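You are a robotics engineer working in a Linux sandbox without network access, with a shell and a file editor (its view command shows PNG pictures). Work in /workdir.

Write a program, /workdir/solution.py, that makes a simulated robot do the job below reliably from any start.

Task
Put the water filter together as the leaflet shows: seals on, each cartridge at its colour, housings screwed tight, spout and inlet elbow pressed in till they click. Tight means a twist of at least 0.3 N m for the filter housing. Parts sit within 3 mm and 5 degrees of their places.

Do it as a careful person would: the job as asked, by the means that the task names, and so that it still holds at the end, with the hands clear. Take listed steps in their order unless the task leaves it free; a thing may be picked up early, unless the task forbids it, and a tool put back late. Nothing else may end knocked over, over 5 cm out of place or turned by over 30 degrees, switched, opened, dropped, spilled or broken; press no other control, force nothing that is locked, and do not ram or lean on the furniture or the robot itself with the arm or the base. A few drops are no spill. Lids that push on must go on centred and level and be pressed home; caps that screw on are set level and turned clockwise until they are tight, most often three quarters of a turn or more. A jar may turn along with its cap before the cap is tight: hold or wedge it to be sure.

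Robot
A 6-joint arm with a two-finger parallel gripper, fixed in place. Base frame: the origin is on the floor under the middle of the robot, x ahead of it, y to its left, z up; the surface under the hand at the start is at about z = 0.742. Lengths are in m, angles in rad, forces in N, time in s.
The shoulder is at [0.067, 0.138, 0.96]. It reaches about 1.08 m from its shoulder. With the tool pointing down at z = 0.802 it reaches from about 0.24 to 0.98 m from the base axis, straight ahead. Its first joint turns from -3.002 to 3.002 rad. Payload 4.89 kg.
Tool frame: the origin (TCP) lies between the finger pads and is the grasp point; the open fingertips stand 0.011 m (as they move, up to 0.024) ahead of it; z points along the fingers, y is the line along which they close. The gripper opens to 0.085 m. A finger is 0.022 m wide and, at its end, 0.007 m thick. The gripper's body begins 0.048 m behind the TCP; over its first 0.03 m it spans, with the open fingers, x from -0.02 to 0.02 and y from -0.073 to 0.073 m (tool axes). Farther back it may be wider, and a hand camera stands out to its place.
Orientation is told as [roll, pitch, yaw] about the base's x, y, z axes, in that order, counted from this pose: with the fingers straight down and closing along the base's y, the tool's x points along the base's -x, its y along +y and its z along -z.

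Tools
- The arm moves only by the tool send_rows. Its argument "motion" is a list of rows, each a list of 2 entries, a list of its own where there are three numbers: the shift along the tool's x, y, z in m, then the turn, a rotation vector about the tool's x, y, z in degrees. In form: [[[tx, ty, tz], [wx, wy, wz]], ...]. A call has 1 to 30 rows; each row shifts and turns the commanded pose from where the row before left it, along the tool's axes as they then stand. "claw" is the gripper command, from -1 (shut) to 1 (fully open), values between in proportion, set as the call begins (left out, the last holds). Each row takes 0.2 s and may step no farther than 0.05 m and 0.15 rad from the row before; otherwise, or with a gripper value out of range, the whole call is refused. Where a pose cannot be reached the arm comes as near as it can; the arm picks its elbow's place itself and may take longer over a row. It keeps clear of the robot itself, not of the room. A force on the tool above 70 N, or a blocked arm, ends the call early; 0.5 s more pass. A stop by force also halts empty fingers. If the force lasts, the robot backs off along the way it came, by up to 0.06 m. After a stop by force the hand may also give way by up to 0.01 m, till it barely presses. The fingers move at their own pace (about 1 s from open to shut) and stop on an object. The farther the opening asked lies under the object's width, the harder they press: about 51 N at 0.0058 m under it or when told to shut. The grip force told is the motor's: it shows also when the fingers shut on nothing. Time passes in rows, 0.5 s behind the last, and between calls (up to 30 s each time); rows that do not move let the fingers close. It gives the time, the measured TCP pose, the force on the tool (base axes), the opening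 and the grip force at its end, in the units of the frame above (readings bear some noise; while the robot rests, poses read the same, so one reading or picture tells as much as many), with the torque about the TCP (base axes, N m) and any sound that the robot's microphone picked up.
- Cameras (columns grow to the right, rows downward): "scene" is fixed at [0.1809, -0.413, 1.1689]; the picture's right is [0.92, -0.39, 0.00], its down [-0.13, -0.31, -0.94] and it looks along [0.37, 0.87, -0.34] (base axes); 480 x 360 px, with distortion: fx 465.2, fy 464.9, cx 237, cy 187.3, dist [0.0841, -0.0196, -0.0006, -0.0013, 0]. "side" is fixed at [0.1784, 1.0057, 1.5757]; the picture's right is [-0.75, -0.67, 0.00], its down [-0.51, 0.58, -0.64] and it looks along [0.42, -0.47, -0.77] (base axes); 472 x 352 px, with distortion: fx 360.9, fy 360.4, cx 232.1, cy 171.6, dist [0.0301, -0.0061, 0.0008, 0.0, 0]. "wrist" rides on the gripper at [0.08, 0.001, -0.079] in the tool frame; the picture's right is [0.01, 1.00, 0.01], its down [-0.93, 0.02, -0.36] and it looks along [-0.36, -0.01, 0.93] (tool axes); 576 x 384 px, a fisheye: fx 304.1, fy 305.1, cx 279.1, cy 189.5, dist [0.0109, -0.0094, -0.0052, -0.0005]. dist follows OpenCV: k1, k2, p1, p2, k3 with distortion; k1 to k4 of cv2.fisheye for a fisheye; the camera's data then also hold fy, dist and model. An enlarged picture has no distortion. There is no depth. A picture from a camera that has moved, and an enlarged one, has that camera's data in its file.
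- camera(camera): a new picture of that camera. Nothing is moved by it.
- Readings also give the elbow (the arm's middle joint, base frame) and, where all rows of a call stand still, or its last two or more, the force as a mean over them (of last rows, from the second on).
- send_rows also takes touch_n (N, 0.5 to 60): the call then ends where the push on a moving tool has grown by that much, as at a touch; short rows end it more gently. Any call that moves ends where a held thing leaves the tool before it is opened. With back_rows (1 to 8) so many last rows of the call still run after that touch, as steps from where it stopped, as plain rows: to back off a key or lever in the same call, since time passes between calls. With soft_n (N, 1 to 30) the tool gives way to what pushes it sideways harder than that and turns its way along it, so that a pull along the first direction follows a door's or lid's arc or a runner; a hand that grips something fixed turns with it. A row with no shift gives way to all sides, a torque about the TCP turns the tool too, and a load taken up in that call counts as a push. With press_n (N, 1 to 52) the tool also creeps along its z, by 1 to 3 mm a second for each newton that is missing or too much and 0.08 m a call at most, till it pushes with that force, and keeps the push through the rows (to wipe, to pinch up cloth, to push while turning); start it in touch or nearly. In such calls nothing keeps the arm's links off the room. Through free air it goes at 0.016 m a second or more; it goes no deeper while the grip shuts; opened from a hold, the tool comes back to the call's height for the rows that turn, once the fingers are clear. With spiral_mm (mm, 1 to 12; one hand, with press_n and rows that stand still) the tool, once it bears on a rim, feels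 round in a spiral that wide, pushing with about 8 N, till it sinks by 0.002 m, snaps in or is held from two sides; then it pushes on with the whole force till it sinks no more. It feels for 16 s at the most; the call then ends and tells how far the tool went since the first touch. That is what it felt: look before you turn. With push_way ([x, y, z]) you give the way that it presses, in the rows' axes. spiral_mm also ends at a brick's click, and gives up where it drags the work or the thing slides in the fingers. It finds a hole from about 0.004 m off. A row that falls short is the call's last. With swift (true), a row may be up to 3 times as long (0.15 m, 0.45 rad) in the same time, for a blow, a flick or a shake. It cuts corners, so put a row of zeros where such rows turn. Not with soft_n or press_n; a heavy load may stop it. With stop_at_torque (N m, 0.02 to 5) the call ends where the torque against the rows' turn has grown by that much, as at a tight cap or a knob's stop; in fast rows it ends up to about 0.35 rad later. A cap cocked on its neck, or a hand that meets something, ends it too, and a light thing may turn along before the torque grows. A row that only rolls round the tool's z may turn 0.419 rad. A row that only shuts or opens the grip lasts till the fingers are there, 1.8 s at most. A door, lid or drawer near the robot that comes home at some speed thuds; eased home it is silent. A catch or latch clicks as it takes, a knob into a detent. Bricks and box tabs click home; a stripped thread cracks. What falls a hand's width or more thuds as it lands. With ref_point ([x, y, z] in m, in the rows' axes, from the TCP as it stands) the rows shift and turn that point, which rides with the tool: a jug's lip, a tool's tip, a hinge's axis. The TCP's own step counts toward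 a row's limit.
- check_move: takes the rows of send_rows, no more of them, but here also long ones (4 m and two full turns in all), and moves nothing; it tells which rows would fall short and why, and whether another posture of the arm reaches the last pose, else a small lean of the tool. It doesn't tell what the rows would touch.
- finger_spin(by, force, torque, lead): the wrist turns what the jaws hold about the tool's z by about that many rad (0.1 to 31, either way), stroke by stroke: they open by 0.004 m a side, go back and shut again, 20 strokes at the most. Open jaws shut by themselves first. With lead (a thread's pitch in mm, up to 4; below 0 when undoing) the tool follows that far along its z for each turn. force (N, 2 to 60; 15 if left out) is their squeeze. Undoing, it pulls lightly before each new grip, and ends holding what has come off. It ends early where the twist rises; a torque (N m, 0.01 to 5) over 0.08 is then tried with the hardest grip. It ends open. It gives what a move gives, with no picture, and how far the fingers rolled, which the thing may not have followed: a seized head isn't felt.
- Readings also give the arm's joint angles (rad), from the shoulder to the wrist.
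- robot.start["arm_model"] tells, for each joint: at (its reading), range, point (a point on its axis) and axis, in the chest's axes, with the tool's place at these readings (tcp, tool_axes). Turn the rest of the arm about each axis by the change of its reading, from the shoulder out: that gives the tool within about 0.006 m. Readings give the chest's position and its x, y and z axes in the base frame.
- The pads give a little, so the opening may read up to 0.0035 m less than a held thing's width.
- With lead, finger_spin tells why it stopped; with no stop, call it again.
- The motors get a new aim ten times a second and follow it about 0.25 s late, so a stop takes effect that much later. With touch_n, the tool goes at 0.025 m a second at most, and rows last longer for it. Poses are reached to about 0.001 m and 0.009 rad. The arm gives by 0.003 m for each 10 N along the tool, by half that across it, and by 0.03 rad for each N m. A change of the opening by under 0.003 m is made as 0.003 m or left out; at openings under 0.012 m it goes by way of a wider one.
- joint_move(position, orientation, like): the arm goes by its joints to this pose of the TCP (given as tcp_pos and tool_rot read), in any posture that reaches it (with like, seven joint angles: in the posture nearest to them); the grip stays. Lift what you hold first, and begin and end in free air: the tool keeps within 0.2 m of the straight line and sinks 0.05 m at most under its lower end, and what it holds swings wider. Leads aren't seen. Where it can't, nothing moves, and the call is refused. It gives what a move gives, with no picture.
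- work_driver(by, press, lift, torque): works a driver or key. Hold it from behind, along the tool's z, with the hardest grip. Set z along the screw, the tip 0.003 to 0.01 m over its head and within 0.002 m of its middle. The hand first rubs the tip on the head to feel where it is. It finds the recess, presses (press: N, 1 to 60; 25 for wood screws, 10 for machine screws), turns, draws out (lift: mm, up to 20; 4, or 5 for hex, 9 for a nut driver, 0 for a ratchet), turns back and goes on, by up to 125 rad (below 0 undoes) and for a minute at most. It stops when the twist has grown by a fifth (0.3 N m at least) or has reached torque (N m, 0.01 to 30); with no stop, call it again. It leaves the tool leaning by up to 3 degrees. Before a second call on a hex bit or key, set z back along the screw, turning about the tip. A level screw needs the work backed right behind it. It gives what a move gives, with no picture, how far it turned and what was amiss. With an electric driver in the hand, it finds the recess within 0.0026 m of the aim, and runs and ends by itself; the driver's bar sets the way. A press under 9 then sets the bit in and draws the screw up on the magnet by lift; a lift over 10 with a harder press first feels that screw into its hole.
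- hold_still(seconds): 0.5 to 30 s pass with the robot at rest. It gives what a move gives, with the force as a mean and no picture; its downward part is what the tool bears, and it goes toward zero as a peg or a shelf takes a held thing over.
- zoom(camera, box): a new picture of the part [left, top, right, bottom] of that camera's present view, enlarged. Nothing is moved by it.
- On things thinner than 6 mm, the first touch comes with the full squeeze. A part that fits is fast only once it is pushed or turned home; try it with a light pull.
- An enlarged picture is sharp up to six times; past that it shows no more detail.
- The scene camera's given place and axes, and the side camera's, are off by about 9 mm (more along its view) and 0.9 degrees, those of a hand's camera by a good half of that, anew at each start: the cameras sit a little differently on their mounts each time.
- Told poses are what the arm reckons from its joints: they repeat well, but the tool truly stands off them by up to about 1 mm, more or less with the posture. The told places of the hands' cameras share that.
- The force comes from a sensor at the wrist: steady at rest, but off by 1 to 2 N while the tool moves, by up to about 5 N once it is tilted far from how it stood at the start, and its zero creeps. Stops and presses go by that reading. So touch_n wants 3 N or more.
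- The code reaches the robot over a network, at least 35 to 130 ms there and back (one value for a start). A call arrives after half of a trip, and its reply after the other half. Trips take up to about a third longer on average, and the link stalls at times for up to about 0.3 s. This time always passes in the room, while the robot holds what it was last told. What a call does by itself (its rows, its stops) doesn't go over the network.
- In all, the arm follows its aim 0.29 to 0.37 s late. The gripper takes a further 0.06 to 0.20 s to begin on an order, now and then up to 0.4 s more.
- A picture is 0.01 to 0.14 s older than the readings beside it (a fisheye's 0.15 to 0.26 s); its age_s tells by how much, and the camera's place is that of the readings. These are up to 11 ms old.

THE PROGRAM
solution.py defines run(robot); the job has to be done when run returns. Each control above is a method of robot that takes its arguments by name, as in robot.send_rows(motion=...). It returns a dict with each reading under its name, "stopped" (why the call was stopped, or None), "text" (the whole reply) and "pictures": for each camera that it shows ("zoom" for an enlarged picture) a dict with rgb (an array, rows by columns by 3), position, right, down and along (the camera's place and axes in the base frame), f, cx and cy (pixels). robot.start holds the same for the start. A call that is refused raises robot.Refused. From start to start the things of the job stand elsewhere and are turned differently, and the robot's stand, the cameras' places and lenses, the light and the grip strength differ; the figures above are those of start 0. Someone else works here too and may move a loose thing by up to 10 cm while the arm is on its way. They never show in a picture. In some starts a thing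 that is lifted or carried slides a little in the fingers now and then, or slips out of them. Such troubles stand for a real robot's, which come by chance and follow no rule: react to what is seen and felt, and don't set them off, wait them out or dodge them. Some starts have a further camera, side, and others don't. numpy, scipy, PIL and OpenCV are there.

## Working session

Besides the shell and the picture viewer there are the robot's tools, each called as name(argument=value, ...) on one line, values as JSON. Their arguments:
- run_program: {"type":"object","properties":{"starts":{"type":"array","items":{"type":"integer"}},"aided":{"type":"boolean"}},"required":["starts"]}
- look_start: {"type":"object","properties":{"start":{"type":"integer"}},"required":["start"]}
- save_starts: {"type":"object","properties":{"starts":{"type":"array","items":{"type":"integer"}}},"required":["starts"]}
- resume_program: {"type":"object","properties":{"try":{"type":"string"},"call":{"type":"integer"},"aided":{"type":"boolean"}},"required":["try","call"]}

Start 0 reads:
clock: 0.0
tcp_pos: [0.5498, 0.1084, 1.0527]
tool_rot: [0.0, 0.0, 0.002]
ft_force: [0.0, 0.0, 0.0]
wrist_torque: [0.0, 0.0, 0.0]
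opening: 0.0852
finger_force: 0.0
joint angles: [-0.052, 0.005, 0.0, 1.798, 1.803, 1.571, -0.054]
elbow: [0.0622, 0.007, 1.3851]
chest position: [-0.0, -0.0, 0.96]
chest axes: [[1.0, 0.0005, 0.0], [-0.0005, 1.0, 0.0], [0.0, 0.0, 1.0]]
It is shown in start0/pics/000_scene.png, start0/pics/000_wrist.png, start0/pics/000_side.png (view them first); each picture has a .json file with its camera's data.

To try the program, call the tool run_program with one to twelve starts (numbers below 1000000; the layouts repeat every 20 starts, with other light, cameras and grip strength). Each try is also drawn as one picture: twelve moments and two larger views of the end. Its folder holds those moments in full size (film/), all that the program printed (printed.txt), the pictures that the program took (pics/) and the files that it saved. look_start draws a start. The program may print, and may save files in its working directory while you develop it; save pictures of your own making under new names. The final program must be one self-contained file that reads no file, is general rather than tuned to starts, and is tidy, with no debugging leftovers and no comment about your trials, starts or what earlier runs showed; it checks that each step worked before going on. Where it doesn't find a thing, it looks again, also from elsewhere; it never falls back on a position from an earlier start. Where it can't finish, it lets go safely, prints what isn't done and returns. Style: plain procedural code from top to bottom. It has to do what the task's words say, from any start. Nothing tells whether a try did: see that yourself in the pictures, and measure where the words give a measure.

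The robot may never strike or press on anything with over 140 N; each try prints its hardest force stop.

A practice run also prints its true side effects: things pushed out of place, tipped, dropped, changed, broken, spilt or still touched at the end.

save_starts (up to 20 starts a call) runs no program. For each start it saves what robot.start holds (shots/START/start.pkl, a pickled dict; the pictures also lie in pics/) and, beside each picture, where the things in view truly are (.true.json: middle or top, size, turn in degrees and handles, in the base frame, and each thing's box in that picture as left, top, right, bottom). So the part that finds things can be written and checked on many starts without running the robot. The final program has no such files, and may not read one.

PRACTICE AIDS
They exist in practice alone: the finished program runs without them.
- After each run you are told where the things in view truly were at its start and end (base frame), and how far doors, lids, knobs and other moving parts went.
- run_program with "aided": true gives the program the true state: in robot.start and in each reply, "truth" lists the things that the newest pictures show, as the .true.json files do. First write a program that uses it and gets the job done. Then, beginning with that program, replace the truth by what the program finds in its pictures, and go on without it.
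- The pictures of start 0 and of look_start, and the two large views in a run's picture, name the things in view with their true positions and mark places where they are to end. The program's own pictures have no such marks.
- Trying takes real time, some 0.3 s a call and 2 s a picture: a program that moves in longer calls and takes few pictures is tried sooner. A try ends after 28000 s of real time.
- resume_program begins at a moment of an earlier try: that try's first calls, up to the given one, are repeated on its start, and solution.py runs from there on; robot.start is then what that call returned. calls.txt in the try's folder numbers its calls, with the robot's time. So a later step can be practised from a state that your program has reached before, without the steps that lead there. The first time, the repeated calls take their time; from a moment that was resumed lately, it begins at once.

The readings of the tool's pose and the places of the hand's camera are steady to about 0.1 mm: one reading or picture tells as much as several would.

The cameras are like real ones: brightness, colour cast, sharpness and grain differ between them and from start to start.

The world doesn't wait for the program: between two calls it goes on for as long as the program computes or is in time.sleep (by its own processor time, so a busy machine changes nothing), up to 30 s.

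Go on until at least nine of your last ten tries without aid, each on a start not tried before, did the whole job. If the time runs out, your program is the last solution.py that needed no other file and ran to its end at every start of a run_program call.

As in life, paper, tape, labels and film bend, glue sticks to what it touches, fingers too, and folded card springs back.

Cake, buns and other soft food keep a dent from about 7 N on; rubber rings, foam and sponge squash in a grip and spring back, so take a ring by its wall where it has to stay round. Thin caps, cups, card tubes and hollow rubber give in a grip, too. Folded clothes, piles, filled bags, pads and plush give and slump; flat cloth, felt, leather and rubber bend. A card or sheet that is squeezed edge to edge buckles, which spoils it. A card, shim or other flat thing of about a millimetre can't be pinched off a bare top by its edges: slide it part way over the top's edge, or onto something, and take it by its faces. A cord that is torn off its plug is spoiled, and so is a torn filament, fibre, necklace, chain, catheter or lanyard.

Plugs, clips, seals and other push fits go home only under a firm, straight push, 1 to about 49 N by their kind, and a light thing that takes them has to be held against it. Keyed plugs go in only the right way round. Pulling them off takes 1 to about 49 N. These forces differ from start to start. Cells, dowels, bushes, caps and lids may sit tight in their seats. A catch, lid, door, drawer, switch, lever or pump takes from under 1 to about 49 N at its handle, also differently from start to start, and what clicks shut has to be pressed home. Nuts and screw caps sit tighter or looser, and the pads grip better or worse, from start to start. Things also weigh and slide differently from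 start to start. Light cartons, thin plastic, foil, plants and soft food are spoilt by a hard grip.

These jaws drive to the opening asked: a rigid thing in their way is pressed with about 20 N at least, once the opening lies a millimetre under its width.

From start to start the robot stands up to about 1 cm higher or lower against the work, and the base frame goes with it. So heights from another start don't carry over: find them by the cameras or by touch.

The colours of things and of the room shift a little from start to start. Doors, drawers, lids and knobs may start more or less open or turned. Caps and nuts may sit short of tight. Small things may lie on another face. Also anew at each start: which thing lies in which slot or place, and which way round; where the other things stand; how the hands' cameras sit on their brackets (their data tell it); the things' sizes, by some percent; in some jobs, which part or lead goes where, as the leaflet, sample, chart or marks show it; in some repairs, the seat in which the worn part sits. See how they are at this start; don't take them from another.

```bash
cd /workdir; ls -laR . | head -50; cat start0/pics/*.json; nproc; free -g; python3 -c "import cv2, scipy, numpy; print(cv2.__version__, scipy.__version__, numpy.__version__)"
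```

```text
.:
total 16
drwxr-xr-x  4 agent agent 4096 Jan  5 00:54 .
drwxr-xr-x 22 root  root  4096 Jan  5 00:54 ..
drwxr-xr-x  2 agent agent 4096 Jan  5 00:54 pics
drwxr-xr-x  3 agent agent 4096 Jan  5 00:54 start0

./pics:
total 8
drwxr-xr-x 2 agent agent 4096 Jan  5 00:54 .
drwxr-xr-x 4 agent agent 4096 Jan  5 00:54 ..

./start0:
total 12
drwxr-xr-x 3 agent agent 4096 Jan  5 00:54 .
drwxr-xr-x 4 agent agent 4096 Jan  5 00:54 ..
drwxr-xr-x 2 agent agent 4096 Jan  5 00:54 pics

./start0/pics:
total 824
drwxr-xr-x 2 agent agent   4096 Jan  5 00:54 .
drwxr-xr-x 3 agent agent   4096 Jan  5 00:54 ..
-rw-r--r-- 1 agent agent    278 Jan  1  1970 000_scene.json
-rw-r--r-- 1 agent agent 244317 Jan  1  1970 000_scene.png
-rw-r--r-- 1 agent agent    274 Jan  1  1970 000_side.json
-rw-r--r-- 1 agent agent 251746 Jan  1  1970 000_side.png
-rw-r--r-- 1 agent agent    277 Jan  1  1970 000_wrist.json
-rw-r--r-- 1 agent agent 321301 Jan  1  1970 000_wrist.png
{"position": [0.1809, -0.413, 1.1689], "right": [0.9213, -0.3889, 0.0], "down": [-0.1308, -0.3099, -0.9417], "along": [0.3662, 0.8676, -0.3363], "f": 465.2, "cx": 237.0, "cy": 187.3, "fy": 464.9, "dist": [0.0841, -0.0196, -0.0006, -0.0013, 0], "model": "radial", "age_s": 0.035}{"position": [0.1784, 1.0057, 1.5757], "right": [-0.7468, -0.6651, 0.0], "down": [-0.5135, 0.5766, -0.6356], "along": [0.4227, -0.4746, -0.7721], "f": 360.9, "cx": 232.1, "cy": 171.6, "fy": 360.4, "dist": [0.0301, -0.0061, 0.0008, 0.0, 0], "model": "radial", "age_s": 0.044}{"position": [0.4699, 0.1097, 1.1316], "right": [-0.0135, 0.9998, -0.0137], "down": [0.9345, 0.0175, 0.3557], "along": [0.3558, -0.008, -0.9345], "f": 304.1, "cx": 279.1, "cy": 189.5, "fy": 305.1, "dist": [0.0109, -0.0094, -0.0052, -0.0005], "model": "fisheye", "age_s": 0.185}2
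               total        used        free      shared  buff/cache   available
Mem:               3           0           3           0           0           3
Swap:              0           0           0
4.12.0 1.16.1 2.3.5
```

View /workdir/start0/pics/000_scene.png

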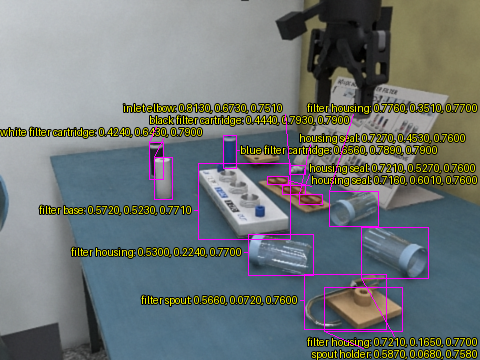

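View /workdir/start0/pics/000_wrist.png

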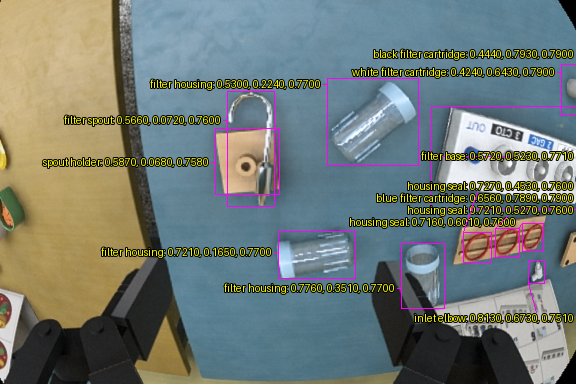

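View /workdir/start0/pics/000_side.png

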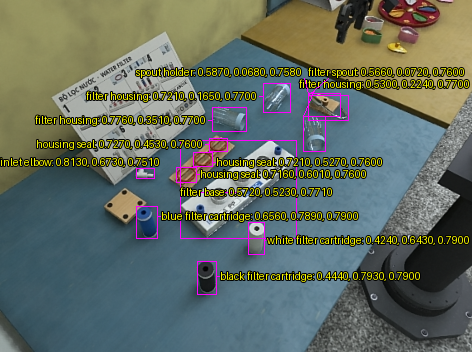

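save_starts(starts=[0,1,2,3,4,5,6,7,8,9,10,11,12,13,14,15,16,17,18,19])

```text
shots/0: start.pkl, pics/000_scene.true.json, pics/000_wrist.true.json, pics/000_side.true.json
shots/1: start.pkl, pics/000_scene.true.json, pics/000_wrist.true.json, pics/000_side.true.json
shots/2: start.pkl, pics/000_scene.true.json, pics/000_wrist.true.json, pics/000_side.true.json
shots/3: start.pkl, pics/000_scene.true.json, pics/000_wrist.true.json, pics/000_side.true.json
shots/4: start.pkl, pics/000_scene.true.json, pics/000_wrist.true.json, pics/000_side.true.json
shots/5: start.pkl, pics/000_scene.true.json, pics/000_wrist.true.json, pics/000_side.true.json
shots/6: start.pkl, pics/000_scene.true.json, pics/000_wrist.true.json, pics/000_side.true.json
shots/7: start.pkl, pics/000_scene.true.json, pics/000_wrist.true.json, pics/000_side.true.json
shots/8: start.pkl, pics/000_scene.true.json, pics/000_wrist.true.json, pics/000_side.true.json
shots/9: start.pkl, pics/000_scene.true.json, pics/000_wrist.true.json, pics/000_side.true.json
shots/10: start.pkl, pics/000_scene.true.json, pics/000_wrist.true.json, pics/000_side.true.json
shots/11: start.pkl, pics/000_scene.true.json, pics/000_wrist.true.json, pics/000_side.true.json
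shots/12: start.pkl, pics/000_scene.true.json, pics/000_wrist.true.json, pics/000_side.true.json
shots/13: start.pkl, pics/000_scene.true.json, pics/000_wrist.true.json, pics/000_side.true.json
shots/14: start.pkl, pics/000_scene.true.json, pics/000_wrist.true.json, pics/000_side.true.json
shots/15: start.pkl, pics/000_scene.true.json, pics/000_wrist.true.json, pics/000_side.true.json
shots/16: start.pkl, pics/000_scene.true.json, pics/000_wrist.true.json, pics/000_side.true.json
shots/17: start.pkl, pics/000_scene.true.json, pics/000_wrist.true.json, pics/000_side.true.json
shots/18: start.pkl, pics/000_scene.true.json, pics/000_wrist.true.json, pics/000_side.true.json
shots/19: start.pkl, pics/000_scene.true.json, pics/000_wrist.true.json, pics/000_side.true.json
```

```bash
cd /workdir; ls -R shots | head -40; cat shots/0/pics/*.true.json
```

```text
shots:
0
1
10
11
12
13
14
15
16
17
18
19
2
3
4
5
6
7
8
9

shots/0:
pics
start.pkl

shots/0/pics:
000_scene.json
000_scene.png
000_scene.true.json
000_side.json
000_side.png
000_side.true.json
000_wrist.json
000_wrist.png
000_wrist.true.json

shots/1:
pics
start.pkl
{"time_s": 0.0, "things": [{"name": "filter base", "centre": [0.572, 0.523, 0.771], "size": [0.355, 0.112, 0.058], "yaw": -95.0, "tilt": 0, "foot_top_z": [0.743, 0.8], "box": [198, 163, 290, 239]}, {"name": "housing seal", "centre": [0.716, 0.601, 0.76], "size": [0.055, 0.055, 0.004], "yaw": -86.0, "tilt": 0, "foot_top_z": [0.758, 0.762], "box": [267, 176, 288, 184]}, {"name": "white filter cartridge", "centre": [0.424, 0.643, 0.79], "size": [0.036, 0.036, 0.096], "yaw": 133.0, "tilt": 0, "foot_top_z": [0.742, 0.838], "box": [154, 157, 172, 199]}, {"name": "housing seal", "centre": [0.721, 0.527, 0.76], "size": [0.055, 0.055, 0.004], "yaw": -86.0, "tilt": 0,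 "foot_top_z": [0.758, 0.762], "box": [282, 185, 305, 194]}, {"name": "blue filter cartridge", "centre": [0.656, 0.789, 0.79], "size": [0.036, 0.036, 0.096], "yaw": 106.0, "tilt": 0, "foot_top_z": [0.742, 0.838], "box": [223, 135, 236, 168]}, {"name": "housing seal", "centre": [0.727, 0.453, 0.76], "size": [0.055, 0.055, 0.004], "yaw": -86.0, "tilt": 0, "foot_top_z": [0.758, 0.762], "box": [299, 194, 322, 204]}, {"name": "black filter cartridge", "centre": [0.444, 0.793, 0.79], "size": [0.036, 0.036, 0.096], "yaw": -148.0, "tilt": 0, "foot_top_z": [0.742, 0.838], "box": [149, 142, 163, 179]}, {"name": "filter housing", "centre": [0.53, 0.224, 0.77], "size": [0.054, 0.054, 0.105], "yaw": -73.0, "tilt": 90, "foot_top_z": [0.742, 0.797], "box": [248, 234, 313, 275]}, {"name": "filter housing", "centre": [0.721, 0.165, 0.77], "size": [0.054, 0.054, 0.105], "yaw": 101.0, "tilt": 90, "foot_top_z": [0.742, 0.797], "box": [361, 227, 428, 278]}, {"name": "filter housing", "centre": [0.776, 0.351, 0.77], "size": [0.054, 0.054, 0.105], "yaw": 17.0, "tilt": 90, "foot_top_z": [0.742, 0.797], "box": [329, 191, 378, 226]}, {"name": "filter spout", "centre": [0.566, 0.072, 0.76], "size": [0.022, 0.068, 0.147], "yaw": -130.0, "tilt": 98, "foot_top_z": [0.732, 0.787], "box": [304, 274, 386, 329]}, {"name": "inlet elbow", "centre": [0.813, 0.673, 0.751], "size": [0.035, 0.018, 0.05], "yaw": 128.0, "tilt": 90, "foot_top_z": [0.741, 0.761], "box": [289, 165, 305, 174]}, {"name": "spout holder", "centre": [0.587, 0.068, 0.758], "size": [0.076, 0.084, 0.032], "yaw": 96.0, "tilt": 0, "foot_top_z": [0.742, 0.774], "box": [324, 287, 402, 331]}]}{"time_s": 0.0, "things": [{"name": "filter base", "centre": [0.572, 0.523, 0.771], "size": [0.355, 0.112, 0.058], "yaw": -95.0, "tilt": 0, "foot_top_z":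 [0.743, 0.8], "box": [180, 140, 296, 238]}, {"name": "housing seal", "centre": [0.716, 0.601, 0.76], "size": [0.055, 0.055, 0.004], "yaw": -86.0, "tilt": 0, "foot_top_z": [0.758, 0.762], "box": [176, 167, 196, 182]}, {"name": "white filter cartridge", "centre": [0.424, 0.643, 0.79], "size": [0.036, 0.036, 0.096], "yaw": 133.0, "tilt": 0, "foot_top_z": [0.742, 0.838], "box": [248, 222, 264, 254]}, {"name": "housing seal", "centre": [0.721, 0.527, 0.76], "size": [0.055, 0.055, 0.004], "yaw": -86.0, "tilt": 0, "foot_top_z": [0.758, 0.762], "box": [193, 152, 212, 166]}, {"name": "blue filter cartridge", "centre": [0.656, 0.789, 0.79], "size": [0.036, 0.036, 0.096], "yaw": 106.0, "tilt": 0, "foot_top_z": [0.742, 0.838], "box": [136, 206, 157, 238]}, {"name": "housing seal", "centre": [0.727, 0.453, 0.76], "size": [0.055, 0.055, 0.004], "yaw": -86.0, "tilt": 0, "foot_top_z": [0.758, 0.762], "box": [209, 138, 227, 151]}, {"name": "black filter cartridge", "centre": [0.444, 0.793, 0.79], "size": [0.036, 0.036, 0.096], "yaw": -148.0, "tilt": 0, "foot_top_z": [0.742, 0.838], "box": [197, 261, 216, 294]}, {"name": "filter housing", "centre": [0.53, 0.224, 0.77], "size": [0.054, 0.054, 0.105], "yaw": -73.0, "tilt": 90, "foot_top_z": [0.742, 0.797], "box": [303, 116, 325, 151]}, {"name": "filter housing", "centre": [0.721, 0.165, 0.77], "size": [0.054, 0.054, 0.105], "yaw": 101.0, "tilt": 90, "foot_top_z": [0.742, 0.797], "box": [263, 83, 290, 112]}, {"name": "filter housing", "centre": [0.776, 0.351, 0.77], "size": [0.054, 0.054, 0.105], "yaw": 17.0, "tilt": 90, "foot_top_z": [0.742, 0.797], "box": [212, 107, 246, 131]}, {"name": "filter spout", "centre": [0.566, 0.072, 0.76], "size": [0.022, 0.068, 0.147], "yaw": -130.0, "tilt": 98, "foot_top_z": [0.732, 0.787], "box": [308, 95, 348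, 120]}, {"name": "inlet elbow", "centre": [0.813, 0.673, 0.751], "size": [0.035, 0.018, 0.05], "yaw": 128.0, "tilt": 90, "foot_top_z": [0.741, 0.761], "box": [136, 168, 154, 178]}, {"name": "spout holder", "centre": [0.587, 0.068, 0.758], "size": [0.076, 0.084, 0.032], "yaw": 96.0, "tilt": 0, "foot_top_z": [0.742, 0.774], "box": [308, 93, 340, 116]}]}{"time_s": 0.0, "things": [{"name": "filter base", "centre": [0.572, 0.523, 0.771], "size": [0.355, 0.112, 0.058], "yaw": -95.0, "tilt": 0, "foot_top_z": [0.743, 0.8], "box": [431, 106, 590, 209]}, {"name": "housing seal", "centre": [0.716, 0.601, 0.76], "size": [0.055, 0.055, 0.004], "yaw": -86.0, "tilt": 0, "foot_top_z": [0.758, 0.762], "box": [522, 223, 543, 251]}, {"name": "white filter cartridge", "centre": [0.424, 0.643, 0.79], "size": [0.036, 0.036, 0.096], "yaw": 133.0, "tilt": 0, "foot_top_z": [0.742, 0.838], "box": [561, 64, 614, 115]}, {"name": "housing seal", "centre": [0.721, 0.527, 0.76], "size": [0.055, 0.055, 0.004], "yaw": -86.0, "tilt": 0, "foot_top_z": [0.758, 0.762], "box": [495, 228, 519, 257]}, {"name": "blue filter cartridge", "centre": [0.656, 0.789, 0.79], "size": [0.036, 0.036, 0.096], "yaw": 106.0, "tilt": 0, "foot_top_z": [0.742, 0.838], "box": [577, 195, 614, 236]}, {"name": "housing seal", "centre": [0.727, 0.453, 0.76], "size": [0.055, 0.055, 0.004], "yaw": -86.0, "tilt": 0, "foot_top_z": [0.758, 0.762], "box": [463, 232, 491, 262]}, {"name": "black filter cartridge", "centre": [0.444, 0.793, 0.79], "size": [0.036, 0.036, 0.096], "yaw": -148.0, "tilt": 0, "foot_top_z": [0.742, 0.838], "box": [597, 99, 615, 125]}, {"name": "filter housing", "centre": [0.53, 0.224, 0.77], "size": [0.054, 0.054, 0.105], "yaw": -73.0, "tilt": 90, "foot_top_z": [0.742, 0.797], "box": [327, 78, 418, 165]}, {"name":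 "filter housing", "centre": [0.721, 0.165, 0.77], "size": [0.054, 0.054, 0.105], "yaw": 101.0, "tilt": 90, "foot_top_z": [0.742, 0.797], "box": [278, 231, 355, 278]}, {"name": "filter housing", "centre": [0.776, 0.351, 0.77], "size": [0.054, 0.054, 0.105], "yaw": 17.0, "tilt": 90, "foot_top_z": [0.742, 0.797], "box": [401, 243, 444, 308]}, {"name": "filter spout", "centre": [0.566, 0.072, 0.76], "size": [0.022, 0.068, 0.147], "yaw": -130.0, "tilt": 98, "foot_top_z": [0.732, 0.787], "box": [227, 91, 274, 206]}, {"name": "inlet elbow", "centre": [0.813, 0.673, 0.751], "size": [0.035, 0.018, 0.05], "yaw": 128.0, "tilt": 90, "foot_top_z": [0.741, 0.761], "box": [528, 260, 544, 283]}, {"name": "spout holder", "centre": [0.587, 0.068, 0.758], "size": [0.076, 0.084, 0.032], "yaw": 96.0, "tilt": 0, "foot_top_z": [0.742, 0.774], "box": [215, 128, 279, 194]}]}
```

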